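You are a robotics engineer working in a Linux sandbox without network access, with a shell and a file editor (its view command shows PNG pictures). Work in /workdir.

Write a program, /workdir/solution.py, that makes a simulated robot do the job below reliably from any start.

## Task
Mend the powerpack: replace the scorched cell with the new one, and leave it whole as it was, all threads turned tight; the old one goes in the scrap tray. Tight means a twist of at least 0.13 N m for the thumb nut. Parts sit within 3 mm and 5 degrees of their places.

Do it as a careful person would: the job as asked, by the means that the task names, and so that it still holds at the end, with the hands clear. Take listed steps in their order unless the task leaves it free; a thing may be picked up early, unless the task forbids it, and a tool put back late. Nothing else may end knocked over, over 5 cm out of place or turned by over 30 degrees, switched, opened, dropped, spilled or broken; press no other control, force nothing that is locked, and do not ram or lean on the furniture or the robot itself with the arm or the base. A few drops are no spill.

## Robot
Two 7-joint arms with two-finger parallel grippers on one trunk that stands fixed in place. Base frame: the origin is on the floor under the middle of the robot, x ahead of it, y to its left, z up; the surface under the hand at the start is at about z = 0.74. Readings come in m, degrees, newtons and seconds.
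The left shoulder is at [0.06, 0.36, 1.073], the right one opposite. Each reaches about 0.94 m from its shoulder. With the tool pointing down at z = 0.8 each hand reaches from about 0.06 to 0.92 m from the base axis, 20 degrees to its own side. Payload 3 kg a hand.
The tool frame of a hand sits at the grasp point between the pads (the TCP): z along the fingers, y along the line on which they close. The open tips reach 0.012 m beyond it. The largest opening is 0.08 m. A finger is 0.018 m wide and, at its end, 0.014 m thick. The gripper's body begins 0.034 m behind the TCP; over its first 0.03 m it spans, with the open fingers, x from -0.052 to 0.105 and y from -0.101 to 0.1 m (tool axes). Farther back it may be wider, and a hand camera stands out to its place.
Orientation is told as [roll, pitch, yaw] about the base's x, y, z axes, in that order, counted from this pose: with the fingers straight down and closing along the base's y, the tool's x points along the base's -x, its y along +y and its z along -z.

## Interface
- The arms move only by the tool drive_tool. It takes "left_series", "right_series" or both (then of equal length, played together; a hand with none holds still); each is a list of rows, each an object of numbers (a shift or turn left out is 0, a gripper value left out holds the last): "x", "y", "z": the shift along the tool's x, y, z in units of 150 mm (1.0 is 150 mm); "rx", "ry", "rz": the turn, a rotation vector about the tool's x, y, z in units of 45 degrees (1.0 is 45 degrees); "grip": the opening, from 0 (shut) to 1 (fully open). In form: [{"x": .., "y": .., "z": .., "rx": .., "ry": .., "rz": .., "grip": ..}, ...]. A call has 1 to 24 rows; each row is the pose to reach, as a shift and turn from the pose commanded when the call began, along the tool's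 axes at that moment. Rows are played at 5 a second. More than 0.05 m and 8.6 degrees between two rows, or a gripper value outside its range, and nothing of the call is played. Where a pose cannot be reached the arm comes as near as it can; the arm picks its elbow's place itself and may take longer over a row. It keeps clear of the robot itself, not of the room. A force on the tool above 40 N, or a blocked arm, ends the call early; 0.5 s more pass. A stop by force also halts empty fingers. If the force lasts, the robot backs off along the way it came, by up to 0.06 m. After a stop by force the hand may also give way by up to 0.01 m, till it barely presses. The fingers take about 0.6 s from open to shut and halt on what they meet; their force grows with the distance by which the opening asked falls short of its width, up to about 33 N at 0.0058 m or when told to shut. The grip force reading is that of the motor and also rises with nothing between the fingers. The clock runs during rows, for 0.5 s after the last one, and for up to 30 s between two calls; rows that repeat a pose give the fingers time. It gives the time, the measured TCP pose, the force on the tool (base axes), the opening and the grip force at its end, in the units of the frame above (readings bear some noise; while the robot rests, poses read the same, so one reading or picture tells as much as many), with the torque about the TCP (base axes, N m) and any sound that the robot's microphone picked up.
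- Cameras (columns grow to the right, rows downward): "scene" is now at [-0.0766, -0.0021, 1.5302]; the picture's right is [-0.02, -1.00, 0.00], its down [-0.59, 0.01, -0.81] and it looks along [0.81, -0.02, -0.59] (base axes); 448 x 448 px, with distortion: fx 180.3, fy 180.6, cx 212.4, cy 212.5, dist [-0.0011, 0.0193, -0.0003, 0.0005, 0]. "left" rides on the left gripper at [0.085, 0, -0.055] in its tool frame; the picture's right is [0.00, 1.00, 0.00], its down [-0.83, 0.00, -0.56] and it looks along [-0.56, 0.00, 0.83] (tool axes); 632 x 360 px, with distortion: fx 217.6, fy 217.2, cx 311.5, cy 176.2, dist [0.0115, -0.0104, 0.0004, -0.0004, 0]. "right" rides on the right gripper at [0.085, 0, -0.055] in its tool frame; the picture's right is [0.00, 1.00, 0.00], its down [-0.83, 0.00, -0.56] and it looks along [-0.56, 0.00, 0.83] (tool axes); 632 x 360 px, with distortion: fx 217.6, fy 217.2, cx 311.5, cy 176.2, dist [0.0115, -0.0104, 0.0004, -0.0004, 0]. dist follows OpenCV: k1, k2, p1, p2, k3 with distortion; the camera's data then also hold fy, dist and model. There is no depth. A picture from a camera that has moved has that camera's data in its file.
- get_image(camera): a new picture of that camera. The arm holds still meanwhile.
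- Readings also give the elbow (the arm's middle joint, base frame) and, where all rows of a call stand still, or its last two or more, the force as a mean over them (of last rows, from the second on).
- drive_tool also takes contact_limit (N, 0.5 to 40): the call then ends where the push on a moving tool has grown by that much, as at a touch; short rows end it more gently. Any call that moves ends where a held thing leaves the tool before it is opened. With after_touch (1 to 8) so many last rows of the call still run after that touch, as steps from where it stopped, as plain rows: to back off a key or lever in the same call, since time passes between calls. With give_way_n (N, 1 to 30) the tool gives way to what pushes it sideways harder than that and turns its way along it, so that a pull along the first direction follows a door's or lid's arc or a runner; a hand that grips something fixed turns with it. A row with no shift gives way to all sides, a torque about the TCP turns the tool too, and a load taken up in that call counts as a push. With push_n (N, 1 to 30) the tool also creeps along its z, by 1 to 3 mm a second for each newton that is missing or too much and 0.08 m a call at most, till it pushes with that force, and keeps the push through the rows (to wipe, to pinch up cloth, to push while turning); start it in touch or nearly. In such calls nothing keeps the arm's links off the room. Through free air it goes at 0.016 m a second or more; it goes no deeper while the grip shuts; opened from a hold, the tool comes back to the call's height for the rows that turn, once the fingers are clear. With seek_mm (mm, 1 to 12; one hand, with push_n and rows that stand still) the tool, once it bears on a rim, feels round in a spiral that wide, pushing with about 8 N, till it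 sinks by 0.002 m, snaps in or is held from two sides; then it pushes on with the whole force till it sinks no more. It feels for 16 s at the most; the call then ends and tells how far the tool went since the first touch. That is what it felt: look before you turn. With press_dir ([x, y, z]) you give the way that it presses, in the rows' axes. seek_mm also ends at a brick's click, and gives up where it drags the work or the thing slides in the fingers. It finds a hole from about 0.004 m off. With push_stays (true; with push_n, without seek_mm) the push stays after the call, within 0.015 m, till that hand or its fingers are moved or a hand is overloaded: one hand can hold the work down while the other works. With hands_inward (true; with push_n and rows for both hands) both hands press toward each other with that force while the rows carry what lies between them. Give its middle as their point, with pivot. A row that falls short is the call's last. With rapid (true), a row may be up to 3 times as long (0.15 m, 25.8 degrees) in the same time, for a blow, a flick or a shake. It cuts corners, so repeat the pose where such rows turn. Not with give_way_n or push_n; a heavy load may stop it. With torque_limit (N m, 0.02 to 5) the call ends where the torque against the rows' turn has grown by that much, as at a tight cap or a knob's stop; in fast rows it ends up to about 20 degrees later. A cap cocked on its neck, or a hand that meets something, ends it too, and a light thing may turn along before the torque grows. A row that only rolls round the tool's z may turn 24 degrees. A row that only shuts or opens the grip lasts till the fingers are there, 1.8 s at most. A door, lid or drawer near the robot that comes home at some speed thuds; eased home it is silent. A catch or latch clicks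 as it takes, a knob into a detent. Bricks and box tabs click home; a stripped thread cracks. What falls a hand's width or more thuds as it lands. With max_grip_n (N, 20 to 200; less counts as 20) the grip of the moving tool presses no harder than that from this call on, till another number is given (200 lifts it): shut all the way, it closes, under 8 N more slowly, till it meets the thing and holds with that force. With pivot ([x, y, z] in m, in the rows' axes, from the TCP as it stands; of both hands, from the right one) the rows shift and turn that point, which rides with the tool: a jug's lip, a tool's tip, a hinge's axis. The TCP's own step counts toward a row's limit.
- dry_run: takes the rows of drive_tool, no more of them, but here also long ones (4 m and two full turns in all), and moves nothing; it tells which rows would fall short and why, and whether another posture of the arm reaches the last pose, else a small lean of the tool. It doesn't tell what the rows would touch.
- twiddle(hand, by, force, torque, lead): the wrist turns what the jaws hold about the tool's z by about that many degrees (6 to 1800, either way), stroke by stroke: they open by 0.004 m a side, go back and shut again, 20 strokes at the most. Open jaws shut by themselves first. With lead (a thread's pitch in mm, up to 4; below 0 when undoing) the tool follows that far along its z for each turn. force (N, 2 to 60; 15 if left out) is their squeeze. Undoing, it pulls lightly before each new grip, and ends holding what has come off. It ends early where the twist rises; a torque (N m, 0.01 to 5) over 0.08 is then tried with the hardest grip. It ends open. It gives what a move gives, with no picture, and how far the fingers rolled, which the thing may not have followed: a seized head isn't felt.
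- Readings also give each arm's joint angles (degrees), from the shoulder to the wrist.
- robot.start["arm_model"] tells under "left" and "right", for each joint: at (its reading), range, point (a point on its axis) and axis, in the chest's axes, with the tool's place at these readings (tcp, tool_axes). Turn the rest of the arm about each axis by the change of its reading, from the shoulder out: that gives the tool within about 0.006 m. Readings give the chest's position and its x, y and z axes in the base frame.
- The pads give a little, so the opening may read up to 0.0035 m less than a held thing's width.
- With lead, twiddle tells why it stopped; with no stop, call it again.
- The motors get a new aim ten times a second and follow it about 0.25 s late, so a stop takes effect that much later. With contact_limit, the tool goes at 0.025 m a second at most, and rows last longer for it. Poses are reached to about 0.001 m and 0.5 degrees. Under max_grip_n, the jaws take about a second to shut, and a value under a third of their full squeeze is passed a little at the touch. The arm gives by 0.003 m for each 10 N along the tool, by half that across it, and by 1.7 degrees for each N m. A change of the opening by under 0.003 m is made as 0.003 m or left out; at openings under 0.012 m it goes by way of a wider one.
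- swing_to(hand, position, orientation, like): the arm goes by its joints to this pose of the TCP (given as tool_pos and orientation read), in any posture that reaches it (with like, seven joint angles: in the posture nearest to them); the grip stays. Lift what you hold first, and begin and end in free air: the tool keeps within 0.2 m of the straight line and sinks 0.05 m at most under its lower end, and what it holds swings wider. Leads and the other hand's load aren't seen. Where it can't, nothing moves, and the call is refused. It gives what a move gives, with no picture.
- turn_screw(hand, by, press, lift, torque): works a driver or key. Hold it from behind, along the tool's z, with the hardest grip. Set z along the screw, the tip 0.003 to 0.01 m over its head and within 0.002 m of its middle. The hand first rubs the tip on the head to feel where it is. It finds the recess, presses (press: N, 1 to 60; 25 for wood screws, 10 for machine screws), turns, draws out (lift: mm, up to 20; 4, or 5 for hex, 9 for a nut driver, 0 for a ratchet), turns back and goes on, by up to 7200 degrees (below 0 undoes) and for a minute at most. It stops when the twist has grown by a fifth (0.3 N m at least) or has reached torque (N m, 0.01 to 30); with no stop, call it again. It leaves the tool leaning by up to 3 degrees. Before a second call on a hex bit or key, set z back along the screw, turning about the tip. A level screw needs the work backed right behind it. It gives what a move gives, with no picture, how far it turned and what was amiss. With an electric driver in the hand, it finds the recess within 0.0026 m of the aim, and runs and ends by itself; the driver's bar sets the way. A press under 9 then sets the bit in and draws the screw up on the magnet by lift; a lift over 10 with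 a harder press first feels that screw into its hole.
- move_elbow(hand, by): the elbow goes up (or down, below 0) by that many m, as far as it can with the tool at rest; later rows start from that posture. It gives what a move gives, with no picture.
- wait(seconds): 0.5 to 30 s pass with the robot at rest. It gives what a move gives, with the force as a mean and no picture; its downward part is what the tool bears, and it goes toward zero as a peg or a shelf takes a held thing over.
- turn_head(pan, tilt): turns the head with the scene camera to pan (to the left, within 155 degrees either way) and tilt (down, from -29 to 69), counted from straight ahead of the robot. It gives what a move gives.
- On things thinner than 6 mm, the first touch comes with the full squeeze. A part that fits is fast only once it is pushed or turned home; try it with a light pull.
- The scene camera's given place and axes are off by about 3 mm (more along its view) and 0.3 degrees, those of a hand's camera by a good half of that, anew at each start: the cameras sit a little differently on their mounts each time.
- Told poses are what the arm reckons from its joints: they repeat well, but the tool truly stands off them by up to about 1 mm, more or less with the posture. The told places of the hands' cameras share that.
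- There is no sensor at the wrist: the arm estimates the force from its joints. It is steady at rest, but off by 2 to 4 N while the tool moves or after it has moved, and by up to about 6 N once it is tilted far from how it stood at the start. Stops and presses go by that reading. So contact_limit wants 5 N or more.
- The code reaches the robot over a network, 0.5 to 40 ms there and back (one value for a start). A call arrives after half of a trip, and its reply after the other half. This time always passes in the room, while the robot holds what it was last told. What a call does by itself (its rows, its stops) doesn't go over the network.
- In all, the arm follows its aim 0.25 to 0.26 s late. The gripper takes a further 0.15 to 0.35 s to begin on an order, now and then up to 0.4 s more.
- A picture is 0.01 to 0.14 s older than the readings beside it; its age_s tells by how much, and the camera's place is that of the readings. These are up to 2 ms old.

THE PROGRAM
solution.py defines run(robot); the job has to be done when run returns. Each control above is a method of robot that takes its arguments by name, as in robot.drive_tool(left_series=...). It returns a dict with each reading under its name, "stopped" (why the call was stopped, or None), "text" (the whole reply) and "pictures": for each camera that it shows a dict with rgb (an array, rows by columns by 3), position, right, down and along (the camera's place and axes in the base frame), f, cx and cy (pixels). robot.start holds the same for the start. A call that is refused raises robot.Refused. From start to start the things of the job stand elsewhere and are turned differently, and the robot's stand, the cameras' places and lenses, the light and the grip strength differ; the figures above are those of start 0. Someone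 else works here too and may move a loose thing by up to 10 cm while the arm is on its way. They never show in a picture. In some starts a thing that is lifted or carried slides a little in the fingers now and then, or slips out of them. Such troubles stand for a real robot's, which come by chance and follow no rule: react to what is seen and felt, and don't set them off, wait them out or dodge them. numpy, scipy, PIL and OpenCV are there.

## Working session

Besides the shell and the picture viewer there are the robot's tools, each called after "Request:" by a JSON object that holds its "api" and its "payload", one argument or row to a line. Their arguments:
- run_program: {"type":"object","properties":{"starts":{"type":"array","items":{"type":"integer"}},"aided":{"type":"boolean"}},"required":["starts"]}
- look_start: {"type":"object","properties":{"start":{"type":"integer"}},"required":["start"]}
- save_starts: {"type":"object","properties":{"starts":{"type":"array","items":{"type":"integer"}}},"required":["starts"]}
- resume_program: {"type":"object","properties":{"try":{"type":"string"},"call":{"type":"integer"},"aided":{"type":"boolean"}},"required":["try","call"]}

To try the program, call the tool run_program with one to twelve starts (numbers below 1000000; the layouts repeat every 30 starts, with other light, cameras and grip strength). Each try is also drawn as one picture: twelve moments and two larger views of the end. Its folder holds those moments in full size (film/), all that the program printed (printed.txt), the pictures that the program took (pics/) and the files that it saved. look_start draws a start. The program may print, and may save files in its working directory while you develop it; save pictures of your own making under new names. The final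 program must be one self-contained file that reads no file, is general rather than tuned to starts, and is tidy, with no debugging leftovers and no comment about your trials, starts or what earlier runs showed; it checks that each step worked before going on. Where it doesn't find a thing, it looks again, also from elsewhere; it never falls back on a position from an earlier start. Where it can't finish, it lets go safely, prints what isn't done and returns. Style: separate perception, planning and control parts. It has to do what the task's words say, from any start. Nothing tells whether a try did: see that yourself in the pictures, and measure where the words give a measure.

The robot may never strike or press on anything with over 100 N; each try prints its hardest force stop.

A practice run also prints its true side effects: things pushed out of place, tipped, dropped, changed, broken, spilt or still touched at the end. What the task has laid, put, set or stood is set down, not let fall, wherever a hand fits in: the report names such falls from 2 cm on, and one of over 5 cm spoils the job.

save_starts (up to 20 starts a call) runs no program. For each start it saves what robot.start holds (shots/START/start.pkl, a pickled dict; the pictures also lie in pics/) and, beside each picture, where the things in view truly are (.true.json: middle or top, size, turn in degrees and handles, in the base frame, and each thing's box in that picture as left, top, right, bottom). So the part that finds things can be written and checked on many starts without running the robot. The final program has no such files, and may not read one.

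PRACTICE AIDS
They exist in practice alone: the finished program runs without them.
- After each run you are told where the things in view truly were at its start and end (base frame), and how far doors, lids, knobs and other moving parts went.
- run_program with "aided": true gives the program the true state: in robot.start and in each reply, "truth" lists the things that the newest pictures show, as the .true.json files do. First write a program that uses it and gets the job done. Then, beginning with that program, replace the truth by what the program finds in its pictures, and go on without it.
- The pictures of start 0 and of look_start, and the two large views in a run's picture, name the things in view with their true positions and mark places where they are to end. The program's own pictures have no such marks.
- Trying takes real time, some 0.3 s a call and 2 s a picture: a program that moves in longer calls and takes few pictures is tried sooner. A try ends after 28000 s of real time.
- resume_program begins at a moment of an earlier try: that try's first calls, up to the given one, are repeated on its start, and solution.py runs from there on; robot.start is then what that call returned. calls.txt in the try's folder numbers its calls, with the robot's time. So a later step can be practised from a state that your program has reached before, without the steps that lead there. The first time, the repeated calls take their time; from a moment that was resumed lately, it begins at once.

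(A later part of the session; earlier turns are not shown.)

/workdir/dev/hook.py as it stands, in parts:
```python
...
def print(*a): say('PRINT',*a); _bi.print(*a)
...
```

```bash
cd /workdir; sed -n 20,50p runs/053_start79/trace.txt | cut -c1-200; echo ...; sed -n 134,300p runs/053_start79/trace.txt | cut -c1-180
```

```text
 490.3 DROP thumb nut #69 [502.5 118.3 878.9 | 0.1 0.1 231.1] ['move', 'travel', 'set_down', 'g', 'park']
 492.6 PRINT While trying to take the second thumb nut off: the thumb nut has left the fingers.
 500.9 LANDED #75 [('b nut', [0.518, 0.131, 0.746], 0, 60.0), ('b nut', [0.42, 0.107, 0.746], 0, 180.0)]
 500.9   #75 pack [561.7 104.9 740.0 | 0.0 0.0 91.4] lid {} true [0.562, 0.105, 0.79] yaw -89.0 tilt 0
 500.9 #75 search thumb nut
 506.4   #78 sight thumb nut True [518.1 131.2 740.0 | 0.0 0.0 0.0] true [0.518, 0.131, 0.746] yaw 60.0 tilt 0
 514.8   #82 sight thumb nut False [518.1 131.2 740.0 | 0.0 0.0 0.0] true [0.518, 0.131, 0.746] yaw 60.0 tilt 0
 516.5   #84 sight thumb nut False [518.1 131.2 740.0 | 0.0 0.0 0.0] true [0.518, 0.131, 0.746] yaw 60.0 tilt 0
 516.5   #84 sight thumb nut True [541.8 183.0 843.0 | 0.0 -180.0 0.0] true [0.518, 0.131, 0.746] yaw 60.0 tilt 0
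 522.7   #87 sight thumb nut True [517.6 131.7 753.0 | 0.0 -180.0 0.0] true [0.518, 0.131, 0.746] yaw 60.0 tilt 0
 522.7 #87 clear_away thumb nut
 522.7 #87 pick_up thumb nut [0.0 0.0 0.0 | 0.0 0.0 0.0]
 531.3   #91 sight thumb nut False [517.6 131.7 753.0 | 0.0 -180.0 0.0] true [0.518, 0.131, 0.746] yaw 60.0 tilt 0
 531.3 #91 search thumb nut
 537.0   #94 sight thumb nut True [518.3 131.7 753.0 | 0.0 -180.0 0.0] true [0.518, 0.131, 0.746] yaw 60.0 tilt 0
 545.6   #98 sight thumb nut True [518.7 131.5 753.0 | 0.0 -180.0 0.0] true [0.518, 0.131, 0.746] yaw 60.0 tilt 0
 545.6 #98 drag_out thumb nut
 545.6 PRINT While trying to put the thumb nut on a free place: the thumb nut lay where the fingers could not grip it.
 550.7   #102 pack [561.5 104.9 740.0 | 0.0 0.0 91.4] lid {} true [0.562, 0.105, 0.79] yaw -89.0 tilt 0
 550.7 #102 search thumb nut
 555.8   #105 sight thumb nut True [518.0 131.6 753.0 | 0.0 -180.0 0.0] true [0.518, 0.131, 0.746] yaw 60.0 tilt 0
 565.0   #109 sight thumb nut False [518.0 131.6 753.0 | 0.0 -180.0 0.0] true [0.518, 0.131, 0.746] yaw 60.0 tilt 0
 566.8   #111 sight thumb nut False [518.0 131.6 753.0 | 0.0 -180.0 0.0] true [0.518, 0.131, 0.746] yaw 60.0 tilt 0
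 566.8   #111 sight thumb nut True [595.9 380.6 750.2 | 0.0 -90.0 6.6] true [0.518, 0.131, 0.746] yaw 60.0 tilt 0
 583.0   #117 sight thumb nut True [591.7 276.8 750.2 | 0.0 -90.0 -1.6] true [0.518, 0.131, 0.746] yaw 60.0 tilt 0
 589.6 #119 clear_away thumb nut
 589.6 #119 pick_up thumb nut [0.0 0.0 0.0 | 0.0 0.0 0.0]
 598.8   #124 sight thumb nut False [591.7 276.8 750.2 | 0.0 -90.0 -1.6] true [0.518, 0.131, 0.746] yaw 60.0 tilt 0
 598.8 PRINT While trying to put the thumb nut on a free place: the thumb nut is not seen in one place.
 612.7   #130 pack [561.3 104.5 740.0 | 0.0 0.0 91.5] lid {} true [0.562, 0.105, 0.79] yaw -89.0 tilt 0
 612.7 #130 search thumb nut
...
1051.4 DROP new cell #399 [536.0 136.1 927.6 | 0.0 0.0 -90.0] ['move', 'travel', 'set_down', 'g', 'park']
1053.9 PRINT While trying to put the new cell in: the new cell has left the fingers.
1065.1 LANDED #406 [(' cell', [0.705, 0.173, 0.749], 90, -22.0)]
1065.1   #406 pack [561.1 104.6 740.0 | 0.0 0.0 91.4] o-oo {} true [0.562, 0.105, 0.79] yaw -89.0 tilt 0
1065.1 #406 search new cell
1070.2   #409 sight new cell True [692.6 142.4 748.8 | 0.0 -90.0 248.8] true [0.705, 0.173, 0.749] yaw -22.0 tilt 90
1087.7   #417 touch 2.9 over 828.8 [706.8 172.6 831.7 | 1.5 -0.3 -90.0]
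1087.7 PRINT While trying to see how the work stands: the left hand met something on the way down.
1100.3   #423 pack [561.3 104.7 740.0 | 0.0 0.0 91.6] o-oo {} true [0.562, 0.105, 0.79] yaw -89.0 tilt 0
1100.3 #423 insert_new
1100.3 #423 pick_up new cell None
1119.3   #430 sight new cell True [690.9 141.6 748.8 | 0.0 -90.0 247.4] true [0.705, 0.173, 0.749] yaw -22.0 tilt 90
1133.4   #438 take l 0.0651 [2.3 45.5 -7.9 | -90.0 -50.0 180.0] hand 40 -202
1136.4 #441 set_down [368.0 24.0 748.8 | 0.0 -90.0 30.0]
1143.6   #442 ['left hand out of reach, approached as far as the arm can: row 15 (row 15: joint 1 at its end (1 is at the shoulder); short by 0.017 m and 5.0 degrees)']
1143.6 PRINT While trying to put the new cell in: the left hand did not get to its place (out of reach).
1143.6 #443 set_down [400.0 72.0 748.8 | 0.0 -90.0 90.0]
1147.4   #444 ['left hand out of reach, approached as far as the arm can: row 1 (row 1: joint 1 at its end (1 is at the shoulder); short by 0.003 m and 3.0 degrees)']
1147.4 PRINT While trying to see how the work stands: the left hand did not get to its place (out of reach).
1147.4 #445 set_down [400.0 72.0 748.8 | 0.0 -90.0 90.0]
1151.5   #446 ['left hand out of reach, approached as far as the arm can: row 2 (row 2: joint 1 at its end (1 is at the shoulder); short by 0.003 m and 3.0 degrees)']
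1151.5 PRINT While trying to see how the work stands: the left hand did not get to its place (out of reach).
1151.5 #447 set_down [400.0 72.0 748.8 | 0.0 -90.0 90.0]
1165.9   #452 touch 11.0 over 748.3 [402.9 26.8 759.3 | -0.1 39.9 -0.2]
1175.9   #459 sight new cell True [400.0 59.8 748.8 | 0.0 -90.0 90.3] true [0.399, 0.027, 0.749] yaw 180.0 tilt 90
1181.1   #463 sight new cell True [400.1 60.2 748.8 | 0.0 -90.0 90.0] true [0.399, 0.027, 0.749] yaw 180.0 tilt 90
1194.0   #469 pack [561.3 104.7 740.0 | 0.0 0.0 91.3] o-oo {} true [0.562, 0.105, 0.79] yaw -89.0 tilt 0
1194.0 #469 insert_new
1194.0 #469 pick_up new cell None
1202.3   #473 sight new cell True [398.5 61.1 748.8 | 0.0 -90.0 90.1] true [0.399, 0.027, 0.749] yaw 180.0 tilt 90
1213.8   #479 take r 0.0172 [46.3 0.0 -24.7 | -0.0 -69.8 -0.0] hand -20 90
1216.8 #482 set_down [424.0 32.0 739.0 | 0.0 0.0 90.0]
1230.7   #488 touch 8.0 over 783.0 [424.5 38.8 791.0 | 0.3 69.9 90.2]
1240.3   #495 sight new cell True [424.3 31.4 740.0 | 0.0 0.0 0.0] true [0.425, 0.032, 0.773] yaw -124.0 tilt 0
1241.5 #496 pick_up new cell None
1242.6   #498 sight new cell True [424.3 31.3 740.0 | 0.0 0.0 0.0] true [0.425, 0.032, 0.773] yaw -124.0 tilt 0
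1247.8   #502 take r 0.0172 [-0.8 0.0 -63.3 | 0.0 0.2 0.0] hand -0 90
1249.1 #503 seat [-11.3 0.0 8.0 | 0.0 0.0 0.0] 0.036 0.008
1255.2   #509 hold same [-0.8 0.0 -63.3 | 0.0 0.2 0.0] centre [562.1  93.7 898.2] true [0.562, 0.094, 0.898] yaw -123.0 tilt 0
1264.3   #514 touch 6.9 over 804.3 [561.4 93.7 811.2 | 0.0 -0.2 91.2]
1270.8   #519 pack [560.8 104.6 740.0 | 0.0 0.0 91.3] oooo {} true [0.562, 0.105, 0.79] yaw -89.0 tilt 0
1270.8 #519 replace_frame
1270.8 #519 pick_up frame [0.0 0.0 66.0 | 0.0 0.0 0.0]
1285.2   #525 sight frame True [474.8 164.9 740.0 | 0.0 0.0 78.8] true [0.475, 0.166, 0.744] yaw -101.0 tilt 0
1297.9   #533 take l 0.0335 [47.3 0.0 -34.3 | 0.0 -20.0 180.0] hand -20 -101
1300.9   not free [544.0 232.0 740.0 | 0.0 0.0 168.9]
1300.9 #536 set_down [384.0 -12.0 740.0 | 0.0 0.0 168.9]
1314.4   #541 touch 8.1 over 748.1 [328.5 -1.2 756.2 | 0.0 -20.0 -11.1]
1322.8   #548 sight frame True [384.4 -11.9 740.0 | 0.0 0.0 169.1] true [0.384, -0.012, 0.744] yaw -11.0 tilt 0
1329.8 #551 pick_up frame [0.0 0.0 66.0 | 0.0 0.0 0.0]
1339.8   #556 sight frame True [384.0 -11.5 740.0 | 0.0 0.0 169.2] true [0.384, -0.012, 0.744] yaw -11.0 tilt 0
1346.2   #561 take r 0.0335 [0.7 0.0 -14.1 | -0.0 -0.1 0.0] hand 0 169
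1347.5 #562 seat [0.0 0.0 66.0 | 0.0 0.0 0.0] 0.099 0.003
1355.6   #568 hold same [0.7 0.0 -14.1 | -0.0 -0.1 0.0] centre [561.2 104.7 869.2] true [0.561, 0.105, 0.869] yaw -89.0 tilt 0
1364.6   #573 touch 6.9 over 813.1 [560.9 103.8 820.0 | -0.1 0.1 91.6]
1371.3   #578 pack [560.9 104.4 740.0 | 0.0 0.0 91.3] frame {} true [0.562, 0.105, 0.79] yaw -89.0 tilt 0
1371.3 #578 replace_lid
1371.3 #578 pick_up lid [0.0 0.0 75.0 | 0.0 -0.0 -0.0]
1377.7   #582 sight lid True [394.3 225.2 740.0 | 0.0 0.0 53.3] true [0.395, 0.225, 0.747] yaw -127.0 tilt 0
1385.1   #588 take r 0.0437 [0.2 -0.0 -13.1 | 0.0 -0.1 -0.0] hand 0 53
1386.5 #589 seat [0.0 0.0 75.0 | 0.0 -0.0 -0.0] 0.099 0.003
1393.5   #595 hold same [0.2 -0.0 -13.1 | 0.0 -0.1 -0.0] centre [561.2 104.6 873. ] true [0.561, 0.105, 0.873] yaw -89.0 tilt 0
1400.9   #599 touch 6.7 over 821.1 [561.5 105.0 827.8 | 0.1 0.1 91.3]
1406.2   frame shows True
1408.8   #606 pack [561.2 105.0 740.0 | 0.0 0.0 91.3] lid {} true [0.562, 0.105, 0.79] yaw -89.0 tilt 0
1408.8 #606 replace_nut -1
1408.8 #606 pick_up thumb nut None
1416.0   #610 sight thumb nut False [419.3 107.2 740.0 | 0.0 0.0 0.0] true [0.352, 0.06, 0.751] yaw -180.0 tilt 90
1416.0 #610 search thumb nut
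1419.8   #613 sight thumb nut True [519.6 132.2 740.0 | 0.0 0.0 0.0] true [0.52, 0.132, 0.746] yaw 67.0 tilt 0
1428.8   #617 sight thumb nut False [519.6 132.2 740.0 | 0.0 0.0 0.0] true [0.52, 0.132, 0.746] yaw 67.0 tilt 0
1431.0   #619 sight thumb nut False [519.6 132.2 740.0 | 0.0 0.0 0.0] true [0.52, 0.132, 0.746] yaw 67.0 tilt 0
1431.0   #619 sight thumb nut False [419.3 107.2 740.0 | 0.0 0.0 0.0] true [0.352, 0.06, 0.751] yaw -180.0 tilt 90
1436.1   #622 sight thumb nut True [552.9 136.8 840.2 | 0.0 -90.0 21.5] true [0.52, 0.132, 0.746] yaw 67.0 tilt 0
1441.7   #625 sight thumb nut True [519.5 132.2 753.0 | 0.0 -180.0 0.0] true [0.52, 0.132, 0.746] yaw 67.0 tilt 0
1441.7 #625 drag_out thumb nut
1441.7 PRINT While trying to screw the first thumb nut on: the thumb nut lay where the fingers could not grip it.
1446.1   #627 pack [561.4 105.0 740.0 | 0.0 0.0 91.3] lid {} true [0.562, 0.105, 0.79] yaw -89.0 tilt 0
1446.1 #627 search thumb nut
1450.9   #630 sight thumb nut True [519.7 131.3 740.0 | 0.0 0.0 0.0] true [0.52, 0.132, 0.746] yaw 67.0 tilt 0
1459.7   #634 sight thumb nut False [519.7 131.3 740.0 | 0.0 0.0 0.0] true [0.52, 0.132, 0.746] yaw 67.0 tilt 0
1461.7   #636 sight thumb nut False [519.7 131.3 740.0 | 0.0 0.0 0.0] true [0.52, 0.132, 0.746] yaw 67.0 tilt 0
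1461.7   #636 sight thumb nut True [638.2 438.1 750.2 | 0.0 -90.0 101.4] true [0.52, 0.132, 0.746] yaw 67.0 tilt 0
1478.2   #642 sight thumb nut False [638.2 438.1 750.2 | 0.0 -90.0 101.4] true [0.52, 0.132, 0.746] yaw 67.0 tilt 0
1486.2   #646 sight thumb nut False [638.2 438.1 750.2 | 0.0 -90.0 101.4] true [0.52, 0.132, 0.746] yaw 67.0 tilt 0
1491.7   #648 sight thumb nut True [594.8 382.5 750.2 | 0.0 -90.0 14.6] true [0.52, 0.132, 0.746] yaw 67.0 tilt 0
1502.0   #653 sight thumb nut False [594.8 382.5 750.2 | 0.0 -90.0 14.6] true [0.52, 0.132, 0.746] yaw 67.0 tilt 0
1510.3   #657 sight thumb nut False [594.8 382.5 750.2 | 0.0 -90.0 14.6] true [0.52, 0.132, 0.746] yaw 67.0 tilt 0
1515.7   #659 sight thumb nut False [519.5 132.2 753.0 | 0.0 -180.0 0.0] true [0.52, 0.132, 0.746] yaw 67.0 tilt 0
1522.7   #662 sight thumb nut False [519.5 132.2 753.0 | 0.0 -180.0 0.0] true [0.52, 0.132, 0.746] yaw 67.0 tilt 0
1530.0   #665 sight thumb nut False [519.5 132.2 753.0 | 0.0 -180.0 0.0] true [0.352, 0.06, 0.751] yaw -180.0 tilt 90
1533.7   #668 sight thumb nut False [519.5 132.2 753.0 | 0.0 -180.0 0.0] true [0.352, 0.06, 0.751] yaw -180.0 tilt 90
1541.2   #671 sight thumb nut False [519.5 132.2 753.0 | 0.0 -180.0 0.0] true [0.52, 0.132, 0.746] yaw 67.0 tilt 0
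1545.8   #673 sight thumb nut False [519.5 132.2 753.0 | 0.0 -180.0 0.0] true [0.52, 0.132, 0.746] yaw 67.0 tilt 0
1550.8   #675 sight thumb nut True [562.0 132.4 840.2 | 0.0 -90.0 355.1] true [0.52, 0.132, 0.746] yaw 67.0 tilt 0
1557.2   #678 sight thumb nut True [519.4 132.4 753.0 | 0.0 -180.0 0.0] true [0.52, 0.132, 0.746] yaw 67.0 tilt 0
1557.2 #678 clear_away thumb nut
1557.2 #678 pick_up thumb nut [0.0 0.0 0.0 | 0.0 0.0 0.0]
1557.2 #678 drag_out thumb nut
1557.2 PRINT While trying to put the thumb nut on a free place: the thumb nut lay where the fingers could not grip it.
1562.5   #680 pack [561.3 105.1 740.0 | 0.0 0.0 91.2] lid {} true [0.562, 0.105, 0.79] yaw -89.0 tilt 0
1562.5 #680 search thumb nut
1567.7   #683 sight thumb nut True [519.4 131.4 740.0 | 0.0 0.0 0.0] true [0.52, 0.132, 0.746] yaw 67.0 tilt 0
1576.5   #687 sight thumb nut False [519.4 131.4 740.0 | 0.0 0.0 0.0] true [0.52, 0.132, 0.746] yaw 67.0 tilt 0
1578.6   #689 sight thumb nut False [519.4 131.4 740.0 | 0.0 0.0 0.0] true [0.52, 0.132, 0.746] yaw 67.0 tilt 0
1578.6   #689 sight thumb nut True [646.8 436.4 750.2 | 0.0 -90.0 57.9] true [0.52, 0.132, 0.746] yaw 67.0 tilt 0
1595.0   #695 sight thumb nut False [646.8 436.4 750.2 | 0.0 -90.0 57.9] true [0.52, 0.132, 0.746] yaw 67.0 tilt 0
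1602.9   #699 sight thumb nut False [646.8 436.4 750.2 | 0.0 -90.0 57.9] true [0.52, 0.132, 0.746] yaw 67.0 tilt 0
1608.6   #701 sight thumb nut True [580.8 374.5 750.2 | 0.0 -90.0 170.6] true [0.52, 0.132, 0.746] yaw 67.0 tilt 0
1618.7   #706 sight thumb nut False [580.8 374.5 750.2 | 0.0 -90.0 170.6] true [0.52, 0.132, 0.746] yaw 67.0 tilt 0
1627.4   #710 sight thumb nut False [580.8 374.5 750.2 | 0.0 -90.0 170.6] true [0.52, 0.132, 0.746] yaw 67.0 tilt 0
1632.9   #712 sight thumb nut False [519.4 132.4 753.0 | 0.0 -180.0 0.0] true [0.52, 0.132, 0.746] yaw 67.0 tilt 0
1639.7   #715 sight thumb nut False [519.4 132.4 753.0 | 0.0 -180.0 0.0] true [0.52, 0.132, 0.746] yaw 67.0 tilt 0
1647.4   #718 sight thumb nut False [519.4 132.4 753.0 | 0.0 -180.0 0.0] true [0.52, 0.132, 0.746] yaw 67.0 tilt 0
1650.7   #721 sight thumb nut False [519.4 132.4 753.0 | 0.0 -180.0 0.0] true [0.352, 0.06, 0.751] yaw -180.0 tilt 90
1658.1   #724 sight thumb nut False [519.4 132.4 753.0 | 0.0 -180.0 0.0] true [0.52, 0.132, 0.746] yaw 67.0 tilt 0
1662.4   #726 sight thumb nut False [519.4 132.4 753.0 | 0.0 -180.0 0.0] true [0.52, 0.132, 0.746] yaw 67.0 tilt 0
1666.8   #728 sight thumb nut True [638.1 344.4 750.2 | 0.0 -90.0 81.1] true [0.52, 0.132, 0.746] yaw 67.0 tilt 0
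1681.3   #734 sight thumb nut False [638.1 344.4 750.2 | 0.0 -90.0 81.1] true [0.52, 0.132, 0.746] yaw 67.0 tilt 0
1689.3   #738 sight thumb nut False [638.1 344.4 750.2 | 0.0 -90.0 81.1] true [0.52, 0.132, 0.746] yaw 67.0 tilt 0
1695.4   #740 sight thumb nut True [561.8 134.2 840.2 | 0.0 -90.0 353.6] true [0.52, 0.132, 0.746] yaw 67.0 tilt 0
1703.9   #743 sight thumb nut True [519.9 131.5 740.0 | 0.0 0.0 0.0] true [0.52, 0.132, 0.746] yaw 67.0 tilt 0
1703.9 #743 clear_away thumb nut
1703.9 #743 pick_up thumb nut [0.0 0.0 0.0 | 0.0 0.0 0.0]
1703.9 #743 drag_out thumb nut
1703.9 PRINT While trying to put the thumb nut on a free place: the thumb nut lay where the fingers could not grip it.
1709.7   #745 pack [561.4 105.1 740.0 | 0.0 0.0 91.3] lid {} true [0.562, 0.105, 0.79] yaw -89.0 tilt 0
1709.7 #745 search thumb nut
1715.0   #748 sight thumb nut True [519.7 131.5 740.0 | 0.0 0.0 0.0] true [0.52, 0.132, 0.746] yaw 67.0 tilt 0
1723.3   #752 sight thumb nut False [519.7 131.5 740.0 | 0.0 0.0 0.0] true [0.52, 0.132, 0.746] yaw 67.0 tilt 0
1725.4   #754 sight thumb nut False [519.7 131.5 740.0 | 0.0 0.0 0.0] true [0.52, 0.132, 0.746] yaw 67.0 tilt 0
1725.4   #754 sight thumb nut True [580.8 375.0 750.2 | 0.0 -90.0 172.4] true [0.52, 0.132, 0.746] yaw 67.0 tilt 0
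1742.1   #760 sight thumb nut True [575.2 274.8 750.2 | 0.0 -90.0 179.8] true [0.52, 0.132, 0.746] yaw 67.0 tilt 0
1748.7 #762 replace_nut -1
1748.7 #762 pick_up thumb nut None
1758.3   #767 sight thumb nut True [574.4 273.2 750.2 | 0.0 -90.0 180.9] true [0.52, 0.132, 0.746] yaw 67.0 tilt 0
1761.3   #769 STOP drive_tool stopped in row 2 (left hand): the force on the tool passed its limit at 40 N (the readings are from after the stop); the commanded pose is now the mea
1761.3 #769 drag_out thumb nut
1765.5   #772 touch 16.4 over 758.0 [581.1 273.1 774.4 | -0.1 0.1 -89.9]
1771.5 PRINT While trying to screw the first thumb nut on: the left hand did not get to its place (stopped in row 2 (left hand): the force on the tool passed its limit at 40 N (the
1785.6   #781 pack [561.5 104.7 740.0 | 0.0 0.0 91.2] lid {} true [0.562, 0.105, 0.79] yaw -89.0 tilt 0
1785.6 #781 search thumb nut
1792.3   #784 sight thumb nut True [519.7 131.5 740.0 | 0.0 0.0 0.0] true [0.52, 0.132, 0.746] yaw 67.0 tilt 0
1801.3   #788 sight thumb nut False [519.7 131.5 740.0 | 0.0 0.0 0.0] true [0.52, 0.132, 0.746] yaw 67.0 tilt 0
1802.9   #790 sight thumb nut False [519.7 131.5 740.0 | 0.0 0.0 0.0] true [0.52, 0.132, 0.746] yaw 67.0 tilt 0
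1802.9   #790 sight thumb nut False [510.7 336.8 750.2 | 0.0 -90.0 180.9] true [0.52, 0.132, 0.746] yaw 67.0 tilt 0
1808.0   #793 sight thumb nut False [510.7 336.8 750.2 | 0.0 -90.0 180.9] true [0.52, 0.132, 0.746] yaw 67.0 tilt 0
1810.6   #795 sight thumb nut True [561.3 133.3 840.2 | 0.0 -90.0 349.7] true [0.52, 0.132, 0.746] yaw 67.0 tilt 0
1817.3   #798 sight thumb nut True [519.7 131.6 740.0 | 0.0 0.0 0.0] true [0.52, 0.132, 0.746] yaw 67.0 tilt 0
1817.3 #798 clear_away thumb nut
1817.3 #798 pick_up thumb nut [0.0 0.0 0.0 | 0.0 0.0 0.0]
1817.3 #798 drag_out thumb nut
1817.3 PRINT While trying to put the thumb nut on a free place: the thumb nut lay where the fingers could not grip it.
1823.0   #800 pack [561.7 105.1 740.0 | 0.0 0.0 91.2] lid {} true [0.562, 0.105, 0.79] yaw -89.0 tilt 0
1823.0 #800 search thumb nut
1828.4   #803 sight thumb nut True [519.9 132.0 753.0 | 0.0 -180.0 0.0] true [0.52, 0.132, 0.746] yaw 67.0 tilt 0
1837.8   #807 sight thumb nut True [520.7 132.1 753.0 | 0.0 -180.0 0.0] true [0.52, 0.132, 0.746] yaw 67.0 tilt 0
1837.8 #807 clear_away thumb nut
1837.8 #807 pick_up thumb nut [0.0 0.0 0.0 | 0.0 0.0 0.0]
1840.6   #809 sight thumb nut False [520.7 132.1 753.0 | 0.0 -180.0 0.0] true [0.52, 0.132, 0.746] yaw 67.0 tilt 0
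1840.6 #809 search thumb nut
1846.4   #812 sight thumb nut True [519.9 131.9 753.0 | 0.0 -180.0 0.0] true [0.52, 0.132, 0.746] yaw 67.0 tilt 0
1855.8   #816 sight thumb nut False [519.9 131.9 753.0 | 0.0 -180.0 0.0] true [0.52, 0.132, 0.746] yaw 67.0 tilt 0
1858.2   #818 sight thumb nut False [519.9 131.9 753.0 | 0.0 -180.0 0.0] true [0.52, 0.132, 0.746] yaw 67.0 tilt 0
1858.2   #818 sight thumb nut True [581.1 375.0 750.2 | 0.0 -90.0 172.7] true [0.52, 0.132, 0.746] yaw 67.0 tilt 0
1876.8   #824 sight thumb nut False [581.1 375.0 750.2 | 0.0 -90.0 172.7] true [0.52, 0.132, 0.746] yaw 67.0 tilt 0
1885.5   #828 sight thumb nut False [581.1 375.0 750.2 | 0.0 -90.0 172.7] true [0.52, 0.132, 0.746] yaw 67.0 tilt 0
```

```bash
cd /workdir; python3 -c "
import json
for r,a,b in (('053_start74',20,90),('053_start82',20,90),('052_start63',20,110),('053_start63',200,260)):
    L=json.load(open(f'runs/{r}/log.json'))
    print(r)
    for e in L:
        if a<=e['n']<=b: print(' ',e['n'],e['side'],[round(x,2) for x in e['pose']],e['joints'],e['by'][:4])
" | cut -c1-220
```

```text
053_start74
  21 right [0.56, -0.04, 0.93, 0.2, -0.2, 90.1] [15.3, 20.0, 18.2, 115.9, -8.2, 45.5, -51.8] ['_look4', 'look', 'look_from', 'calibrate']
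  24 right [0.61, -0.04, 0.9, 0.0, 0.0, -0.1] [26.5, 26.3, 3.6, 108.6, -2.3, 45.1, 31.5] ['_look4', 'look', 'look_from', 'calibrate']
  27 right [0.57, -0.04, 0.92, 0.0, 0.0, 0.3] [27.3, 20.0, 4.4, 115.3, -2.1, 44.7, 32.7] ['_look4', 'look', 'look_from', 'close_in']
  42 right [0.56, -0.11, 0.88, 0.6, 0.2, 250.6] [-26.6, 31.0, 53.7, 123.3, -37.9, 43.1, -198.4] ['_look4', 'look', 'park', 'remove_nut']
  45 right [0.39, -0.13, 0.79, -0.1, -0.1, 180.2] [-12.2, 19.8, 38.1, 151.2, -43.3, 17.7, -114.1] ['_look4', 'check_hold', 'set_down', 'park']
  52 right [0.39, -0.13, 0.83, -0.1, 0.1, 180.2] [-21.7, 13.2, 50.5, 153.7, -30.2, 20.3, -123.5] ['_look4', 'look', 'look_from', 'close_in']
  57 right [0.57, -0.04, 0.92, -0.2, 0.3, 0.1] [-87.0, -47.0, 109.9, 111.5, 51.5, 61.4, -0.4] ['_look4', 'look', 'look_from', 'close_in']
  72 right [0.56, 0.02, 0.88, -0.4, 0.5, 210.6] [-99.4, -39.5, 131.8, 107.8, 38.8, 49.9, -197.8] ['_look4', 'look', 'park', 'remove_nut']
  80 right [0.57, -0.05, 0.92, -0.2, 0.1, 0.0] [-83.1, -57.8, 102.0, 110.7, 62.0, 69.4, -5.1] ['_look4', 'look', 'look_from', 'close_in']
  83 right [0.4, 0.08, 0.96, -0.3, -0.3, 90.0] [-53.8, -41.5, 99.1, 121.0, 48.2, 61.2, -69.8] ['_look4', 'look', 'look_from', 'search']
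  85 right [0.4, 0.08, 0.83, -0.1, -0.1, 90.0] [-66.1, -50.4, 117.4, 120.7, 61.9, 50.7, -76.6] ['_look4', 'look', 'look_from', '<genexpr>']
053_start82
  21 right [0.56, -0.08, 0.92, 0.1, 0.0, 90.5] [10.5, 16.6, 18.7, 120.9, -7.6, 43.7, -56.5] ['_look4', 'look', 'look_from', 'calibrate']
  24 right [0.61, -0.09, 0.9, -0.2, -0.1, 0.7] [21.3, 23.4, 5.0, 113.6, -3.1, 43.2, 27.5] ['_look4', 'look', 'look_from', 'calibrate']
  27 right [0.57, -0.09, 0.92, 0.0, 0.0, 0.2] [21.8, 16.4, 5.7, 120.9, -2.4, 42.9, 28.8] ['_look4', 'look', 'look_from', 'close_in']
  42 right [0.56, -0.16, 0.88, 0.1, 0.1, 251.4] [-36.2, 30.0, 57.8, 127.0, -38.7, 42.6, -203.2] ['_look4', 'look', 'park', 'remove_nut']
  45 right [0.38, -0.21, 0.79, 0.1, 0.0, 120.4] [-28.6, 15.5, 42.2, 159.3, -48.7, 13.8, -60.0] ['_look4', 'check_hold', 'set_down', 'park']
  52 right [0.38, -0.21, 0.83, -0.3, 0.2, 119.9] [-46.6, 6.1, 66.1, 163.5, -22.9, 14.8, -78.3] ['_look4', 'look', 'look_from', 'close_in']
  56 right [0.57, -0.09, 0.92, -0.1, 0.2, 0.2] [-87.2, -43.6, 108.4, 117.3, 50.1, 58.5, -5.0] ['_look4', 'look', 'look_from', 'close_in']
  71 right [0.56, -0.03, 0.88, 0.3, 0.7, 210.5] [-100.3, -34.5, 131.3, 115.4, 36.1, 45.5, -200.6] ['_look4', 'look', 'park', 'remove_nut']
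  74 right [0.38, -0.02, 0.79, -0.1, -0.3, 149.9] [-74.5, -33.9, 129.1, 138.6, 57.0, 31.4, -142.7] ['_look4', 'check_hold', 'set_down', 'park']
  81 right [0.38, -0.02, 0.83, -0.1, 0.3, 150.0] [-68.0, -30.1, 121.6, 140.5, 50.7, 33.1, -138.1] ['_look4', 'look', 'look_from', 'close_in']
  85 right [0.57, -0.1, 0.92, -0.1, 0.1, 0.2] [-83.7, -54.3, 101.4, 116.2, 60.2, 66.3, -10.1] ['_look4', 'look', 'look_from', 'close_in']
052_start63
  20 right [0.58, -0.1, 1.06, -0.1, -0.2, 180.0] [-15.7, 8.8, 44.1, 112.0, -6.8, 61.9, -148.8] ['look', 'look_from', 'search', 'close_in']
  23 right [0.51, 0.06, 0.93, -0.2, 0.0, 90.3] [7.7, 25.7, 37.3, 111.5, -20.4, 49.2, -34.5] ['look', 'look_from', '<genexpr>', 'bears_close_look']
  26 right [0.52, 0.05, 0.95, -0.2, 0.3, 0.6] [20.7, 22.3, 22.7, 109.6, -10.9, 50.5, 48.3] ['look', 'look_from', 'close_in', 'inspect']
  30 right [0.58, 0.15, 1.06, 0.0, 0.0, 180.1] [15.2, 43.0, 45.9, 68.9, -29.9, 79.7, -122.0] ['look', 'look_from', 'search', 'close_in']
  32 right [0.58, -0.1, 1.06, -0.1, 0.0, 180.1] [-26.6, 10.9, 56.0, 112.2, -10.2, 62.0, -146.5] ['look', 'look_from', 'search', 'close_in']
  35 right [0.51, 0.05, 0.93, 0.1, -0.2, 89.9] [3.4, 27.3, 42.0, 111.2, -23.4, 50.2, -32.4] ['look', 'look_from', '<genexpr>', 'bears_close_look']
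  37 right [0.51, 0.06, 0.93, 0.3, 0.1, 0.0] [17.8, 23.1, 26.1, 111.7, -13.0, 48.0, 50.9] ['look', 'look_from', '<genexpr>', 'bears_close_look']
  40 right [0.56, 0.2, 1.06, -0.2, 0.0, 0.1] [33.7, 43.8, 25.2, 58.6, -17.5, 81.1, 55.3] ['look', 'look_from', 'search', 'close_in']
  43 right [0.51, 0.01, 0.93, 0.0, 0.0, 89.9] [-0.1, 20.9, 40.4, 118.7, -18.6, 46.6, -38.6] ['look', 'look_from', '<genexpr>', 'bears_close_look']
  45 right [0.52, 0.01, 0.93, -0.1, 0.2, -0.1] [13.9, 18.0, 25.8, 118.8, -10.8, 45.6, 46.3] ['look', 'look_from', '<genexpr>', 'bears_close_look']
  48 right [0.68, 0.0, 1.06, -0.2, 0.1, 90.2] [6.8, 36.0, 33.5, 74.1, -19.9, 75.4, -50.1] ['look', 'look_from', 'search', 'close_in']
  50 right [0.4, 0.2, 1.06, -0.2, -0.1, 0.1] [34.1, 21.6, 28.9, 93.9, -11.3, 67.5, 65.5] ['look', 'look_from', 'search', 'close_in']
  52 right [0.56, -0.1, 1.06, 0.1, 0.1, 0.0] [11.1, 3.4, 16.6, 116.3, -1.0, 60.5, 28.2] ['look', 'look_from', 'search', 'close_in']
  54 right [0.4, -0.1, 1.06, 0.1, -0.1, 0.0] [14.7, -21.4, 21.6, 141.5, 9.1, 58.7, 30.2] ['look', 'look_from', 'search', 'close_in']
  56 right [0.55, 0.2, 1.06, 0.0, 0.2, 90.0] [31.6, 42.4, 28.6, 61.9, -19.3, 80.0, -33.0] ['look', 'look_from', 'search', 'close_in']
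  58 right [0.42, 0.2, 1.06, -0.3, 0.1, 179.8] [18.5, 28.8, 47.9, 90.7, -22.3, 70.2, -109.4] ['look', 'look_from', 'search', 'close_in']
  60 right [0.42, -0.1, 1.06, 0.0, -0.2, 180.0] [-5.4, -22.1, 38.8, 138.3, 15.9, 60.3, -156.7] ['look', 'look_from', 'search', 'close_in']
  63 right [0.5, -0.3, 1.06, 0.1, 0.1, -0.1] [-53.3, -31.2, 55.9, 137.3, 28.4, 64.6, -14.7] ['look', 'look_from', 'search', 'close_in']
  66 right [0.4, -0.1, 1.06, 0.0, 0.1, 0.0] [-33.3, -46.2, 61.7, 138.5, 41.7, 73.1, 4.2] ['look', 'look_from', 'survey', 'take_stock']
  68 right [0.4, 0.2, 1.06, 0.1, 0.0, 0.0] [-64.6, -47.8, 101.2, 91.4, 47.5, 80.7, 32.0] ['look', 'look_from', 'survey', 'take_stock']
  70 right [0.56, 0.2, 1.06, 0.1, 0.0, 0.0] [-99.9, -58.4, 113.0, 56.4, 51.7, 90.7, 30.0] ['look', 'look_from', 'survey', 'take_stock']
  72 right [0.56, -0.1, 1.06, 0.1, 0.1, 0.0] [-74.4, -39.3, 88.2, 113.4, 41.5, 73.3, -1.1] ['look', 'look_from', 'survey', 'take_stock']
  75 right [0.52, 0.05, 0.92, 0.0, 0.0, -0.2] [-78.5, -52.3, 108.6, 106.9, 55.7, 65.3, 8.9] ['look', 'look_from', 'close_in', 'inspect']
  79 right [0.49, 0.05, 0.97, -0.1, 0.1, 180.6] [-87.1, -23.7, 127.0, 113.7, 23.5, 53.7, -152.6] ['look', 'look_from', 'calibrate', 'survey']
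  82 right [0.47, 0.05, 0.9, 0.2, -0.1, 180.6] [-88.5, -27.8, 132.4, 119.2, 28.9, 45.2, -154.6] ['look', 'look_from', 'calibrate', 'survey']
  85 right [0.51, 0.06, 0.93, 0.0, 0.1, 90.7] [-82.7, -40.7, 118.5, 108.6, 42.7, 57.6, -74.1] ['look', 'look_from', 'calibrate', 'survey']
  88 right [0.56, 0.05, 0.9, 0.0, -0.1, 0.6] [-85.4, -56.2, 111.8, 100.9, 57.7, 65.9, 6.9] ['look', 'look_from', 'calibrate', 'survey']
  91 right [0.52, 0.06, 0.92, 0.0, -0.1, 0.1] [-78.0, -52.9, 108.1, 106.7, 56.2, 65.6, 8.7] ['look', 'look_from', 'close_in', 'inspect']
  105 right [0.51, -0.01, 0.88, 0.3, 0.4, 210.4] [-94.0, -30.4, 131.0, 121.0, 33.6, 42.7, -195.1] ['look', 'park', 'remove_nut', 'work']
  109 right [0.37, 0.06, 0.79, 0.0, 0.0, 0.0] [-58.3, -58.8, 113.9, 126.1, 74.7, 54.2, 7.3] ['check_hold', 'set_down', 'park', 'remove_nut']
053_start63
  201 right [0.52, -0.03, 0.87, 0.2, 0.1, 0.0] [6.6, 23.6, 29.3, 123.3, -18.4, 37.3, 48.6] ['_look4', 'look', 'look_from', '<genexpr>']
  205 right [0.52, -0.03, 0.87, 0.0, 0.1, 60.0] [-3.6, 26.7, 39.7, 122.8, -27.1, 39.3, -5.5] ['_look4', 'look', 'look_from', '<genexpr>']
  209 right [0.52, -0.03, 0.87, 0.2, 0.2, 0.1] [5.9, 23.7, 30.0, 123.3, -18.9, 37.4, 48.9] ['_look4', 'look', 'look_from', '<genexpr>']
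  213 right [0.52, -0.03, 0.87, 0.0, 0.1, 60.1] [-4.4, 26.9, 40.5, 122.7, -27.5, 39.6, -5.3] ['_look4', 'look', 'look_from', '<genexpr>']
  217 right [0.52, -0.03, 0.87, 0.0, -0.1, 0.0] [6.8, 23.6, 29.1, 123.4, -18.9, 37.2, 49.1] ['_look4', 'look', 'look_from', '<genexpr>']
  221 right [0.52, -0.03, 0.87, -0.3, -0.1, 59.8] [-3.7, 26.7, 39.7, 122.9, -27.4, 39.0, -4.9] ['_look4', 'look', 'look_from', '<genexpr>']
  225 right [0.52, -0.03, 0.87, 0.0, -0.1, 0.1] [5.8, 23.8, 30.2, 123.4, -19.7, 37.3, 49.6] ['_look4', 'look', 'look_from', '<genexpr>']
  229 right [0.52, -0.03, 0.87, 0.0, 0.2, 59.9] [-4.3, 27.2, 40.5, 122.5, -27.8, 39.7, -4.9] ['_look4', 'look', 'look_from', '<genexpr>']
  233 right [0.52, -0.03, 0.87, 0.2, -0.1, 0.2] [6.5, 23.6, 29.4, 123.5, -18.8, 36.9, 48.8] ['_look4', 'look', 'look_from', '<genexpr>']
  236 right [0.5, -0.3, 1.06, 0.2, -0.1, 0.1] [-11.3, -18.0, 18.0, 138.8, 6.6, 58.5, 2.3] ['_look4', 'look', 'look_from', 'search']
  238 right [0.4, 0.2, 1.06, -0.1, -0.2, 0.0] [20.5, 25.9, 45.9, 93.7, -19.8, 68.8, 70.8] ['_look4', 'look', 'look_from', 'search']
  241 right [0.42, 0.2, 1.06, 0.1, 0.0, 179.9] [4.8, 44.5, 72.6, 88.5, -43.0, 79.1, -98.8] ['_look4', 'look', 'look_from', 'search']
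  244 right [0.56, 0.2, 1.06, 0.1, 0.2, -0.2] [27.3, 46.5, 37.4, 58.4, -26.1, 82.5, 58.9] ['_look4', 'look', 'look_from', 'search']
  246 right [0.55, 0.2, 1.06, 0.1, 0.2, 90.0] [21.0, 49.0, 49.8, 60.8, -35.5, 84.2, -26.8] ['_look4', 'look', 'look_from', 'search']
  249 right [0.48, -0.07, 0.96, 0.1, 0.0, 90.1] [-41.1, 8.2, 76.2, 133.9, -11.3, 44.8, -47.0] ['_look4', 'look', 'look_from', 'search']
  251 right [0.47, -0.07, 0.96, -0.1, 0.1, -0.1] [-27.4, 4.1, 62.4, 134.1, -5.3, 44.3, 38.9] ['_look4', 'look', 'look_from', 'search']
  254 right [0.48, -0.07, 0.96, 0.1, 0.2, 180.1] [-49.6, 25.9, 86.2, 132.5, -34.4, 51.0, -120.7] ['_look4', 'look', 'look_from', 'search']
  258 right [0.4, -0.1, 1.06, 0.0, -0.1, -0.2] [-103.0, 25.1, 142.8, 141.0, -17.2, 60.5, 51.4] ['_look4', 'look', 'look_from', 'search']
```

```bash
cd /workdir; cut -c1-220 runs/053_start76/trace.txt | head -70; cat runs/053_start76/printed.txt | tail -15 | cut -c1-300
```

```text
  62.4   mount [0.8 0.9 -0.6 | 0.1 0.3 -0.1] seat [0.0 0.0 75.0 | 0.0 -0.0 -0.0]
  69.0   #27 pack [512.3 -45.1 740.0 | 0.0 0.0 90.3] lid {-1: -0.2, 1: 0.1} true [0.513, -0.045, 0.79] yaw -90.0 tilt 0
  69.0 #27 remove_nut -1
 143.0   #33 twiddle -1080.0 0.21 -> -890.0 [0.5121, -0.1094, 0.8461] [0.3, -0.1, -99.4] None
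 218.1   #36 twiddle -1080.0 0.21 -> -900.0 [0.5124, -0.11, 0.8485] [0.1, 0.0, -99.3] None
 264.3   #39 twiddle -1080.0 0.21 -> -540.0 [0.5125, -0.109, 0.856] [-0.2, 0.5, -99.5] it has come off its thread and is still held
 265.6   #40 take r 0.02 [0.1 -0.0 -14.0 | -0.0 0.0 -0.0] hand 0 260
 267.8 #43 set_down [372.0 -40.0 740.0 | 0.0 0.0 0.0]
 271.2   #44 ['heard: thud']
 271.2 DROP thumb nut #44 [464.3 -85.4 878.9 | -0.1 0.3 171.2] ['move', 'travel', 'set_down', 'g', 'park']
 273.6 PRINT While trying to take the first thumb nut off: the thumb nut has left the fingers.
 280.5 LANDED #50 [('b nut', [0.513, 0.016, 0.836], 0, -90.0), ('b nut', [0.47, -0.088, 0.746], 0, 5.0)]
 280.5   #50 pack [511.9 -46.6 740.0 | 0.0 0.0 90.5] lid {1: 0.0} true [0.513, -0.047, 0.79] yaw -90.0 tilt 0
 280.5 #50 search thumb nut
 286.1   #53 sight thumb nut True [469.6 -87.9 740.0 | 0.0 0.0 0.0] true [0.47, -0.088, 0.746] yaw 5.0 tilt 0
 295.0   #57 sight thumb nut False [469.6 -87.9 740.0 | 0.0 0.0 0.0] true [0.47, -0.088, 0.746] yaw 5.0 tilt 0
 296.9   #59 sight thumb nut False [469.6 -87.9 740.0 | 0.0 0.0 0.0] true [0.47, -0.088, 0.746] yaw 5.0 tilt 0
 296.9   #59 sight thumb nut True [512.7 19.7 843.0 | 0.0 -180.0 0.0] true [0.513, 0.016, 0.836] yaw -90.0 tilt 0
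 304.0   #62 sight thumb nut True [512.1 18.4 843.0 | 0.0 -180.0 0.0] true [0.513, 0.016, 0.836] yaw -90.0 tilt 0
 304.0 #62 clear_away thumb nut
 304.0 #62 pick_up thumb nut [0.0 0.0 0.0 | 0.0 0.0 0.0]
 306.0   #64 sight thumb nut True [512.2 18.5 843.0 | 0.0 -180.0 0.0] true [0.513, 0.016, 0.836] yaw -90.0 tilt 0
 313.1   #69 take r 0.02 [0.4 -0.0 -4.5 | 180.0 -29.9 180.0] hand -30 90
 315.4 #72 set_down [348.0 -100.0 753.3 | 0.0 -105.1 90.0]
 320.9   #74 touch 84.9 over 796.8 [348.6 -96.7 881.7 | 0.1 44.9 90.4]
 320.9 PRINT While trying to put the thumb nut on a free place: the right hand met something on the way down.
 320.9   not free [348.0 -100.0 753.3 | 0.0 -105.1 90.0]
 320.9 #75 set_down [332.0 132.0 753.3 | 0.0 -105.1 60.0]
 331.9   #78 touch 48.1 over 796.8 [334.3 135.0 844.9 | -0.5 45.0 59.7]
 331.9 PRINT While trying to see how the work stands: the right hand met something on the way down.
 333.1 #80 set_down [348.0 -100.0 753.3 | 0.0 -105.1 90.0]
 339.8   #83 touch 82.0 over 796.8 [346.9 -97.0 878.8 | 0.2 45.2 89.9]
 339.8 PRINT While trying to see how the work stands: the right hand met something on the way down.
 340.8   not free [348.0 -100.0 753.3 | 0.0 -105.1 90.0]
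 340.8 #85 set_down [360.0 136.0 753.3 | 0.0 -105.1 90.0]
 351.2   #88 touch 81.2 over 796.8 [360.6 138.8 878.0 | 0.1 44.9 90.1]
 351.2 PRINT While trying to see how the work stands: the right hand met something on the way down.
 352.1 #90 set_down [348.0 -100.0 753.3 | 0.0 -105.1 90.0]
 358.5   #93 touch 82.2 over 796.8 [347.5 -96.1 879.0 | 0.1 45.0 90.1]
 358.5 PRINT While trying to see how the work stands: the right hand met something on the way down.
 359.5   not free [348.0 -100.0 753.3 | 0.0 -105.1 90.0]
 359.5 #95 set_down [332.0 132.0 753.3 | 0.0 -105.1 60.0]
 369.5   #98 touch 77.4 over 796.8 [334.5 134.3 874.2 | 0.0 44.8 59.8]
 369.5 PRINT While trying to see how the work stands: the right hand met something on the way down.
 370.4 #100 set_down [348.0 -100.0 753.3 | 0.0 -105.1 90.0]
 377.1   #103 touch 79.6 over 796.8 [348.3 -97.0 876.4 | 0.1 45.2 90.1]
 377.1 PRINT While trying to see how the work stands: the right hand met something on the way down.
 378.0   not free [348.0 -100.0 753.3 | 0.0 -105.1 90.0]
 378.0 #105 set_down [360.0 136.0 753.3 | 0.0 -105.1 90.0]
 388.7   #108 touch 79.4 over 796.8 [359.2 139.4 876.2 | -0.1 44.9 90.2]
 388.7 PRINT While trying to see how the work stands: the right hand met something on the way down.
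 389.6 #110 set_down [348.0 -100.0 753.3 | 0.0 -105.1 90.0]
 396.0   #113 touch 83.3 over 796.8 [347.6 -96.7 880.1 | 0.0 45.3 89.9]
 396.0 PRINT While trying to see how the work stands: the right hand met something on the way down.
 396.0   not free [348.0 -100.0 753.3 | 0.0 -105.1 90.0]
 396.0 #114 set_down [332.0 132.0 753.3 | 0.0 -105.1 60.0]
 404.2   #117 touch 78.9 over 796.8 [333.6 134.1 875.7 | 0.7 44.7 60.7]
 404.2 PRINT While trying to see how the work stands: the right hand met something on the way down.
 404.2 PRINT Stopped: too many tries to see how the work stands.
 405.1 #119 set_down [348.0 -100.0 753.3 | 0.0 -105.1 90.0]
 412.0   #122 touch 81.0 over 796.8 [346.8 -96.2 877.8 | -0.2 45.6 89.4]
 412.0 PRINT While clearing the hands: the right hand met something on the way down.
 413.0   not free [348.0 -100.0 753.3 | 0.0 -105.1 90.0]
 413.0 #124 set_down [360.0 136.0 753.3 | 0.0 -105.1 90.0]
 422.2   #127 touch 80.1 over 796.8 [359.4 139.0 876.9 | 0.1 44.6 90.2]
 422.2 PRINT While clearing the hands: the right hand met something on the way down.
 423.1 #129 set_down [348.0 -100.0 753.3 | 0.0 -105.1 90.0]
 428.6   #131 touch 84.4 over 796.8 [348.3 -97.4 881.2 | 0.1 45.2 90.1]
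 428.6 PRINT While clearing the hands: the right hand met something on the way down.
 428.6 PRINT Not done: take the second thumb nut off; take the lid off; take the frame off; put the scorched cell in the tray; put the new cell in; put the frame back; put the lid back; screw the first thumb nut on; scre
While trying to put the thumb nut on a free place: the right hand met something on the way down.
While trying to see how the work stands: the right hand met something on the way down.
While trying to see how the work stands: the right hand met something on the way down.
While trying to see how the work stands: the right hand met something on the way down.
While trying to see how the work stands: the right hand met something on the way down.
While trying to see how the work stands: the right hand met something on the way down.
While trying to see how the work stands: the right hand met something on the way down.
While trying to see how the work stands: the right hand met something on the way down.
While trying to see how the work stands: the right hand met something on the way down.
While trying to see how the work stands: the right hand met something on the way down.
Stopped: too many tries to see how the work stands.
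While clearing the hands: the right hand met something on the way down.
While clearing the hands: the right hand met something on the way down.
While clearing the hands: the right hand met something on the way down.
Not done: take the second thumb nut off; take the lid off; take the frame off; put the scorched cell in the tray; put the new cell in; put the frame back; put the lid back; screw the first thumb nut on; screw the second thumb nut on; turn the first thumb nut down; turn the second thumb nut down; tig
```

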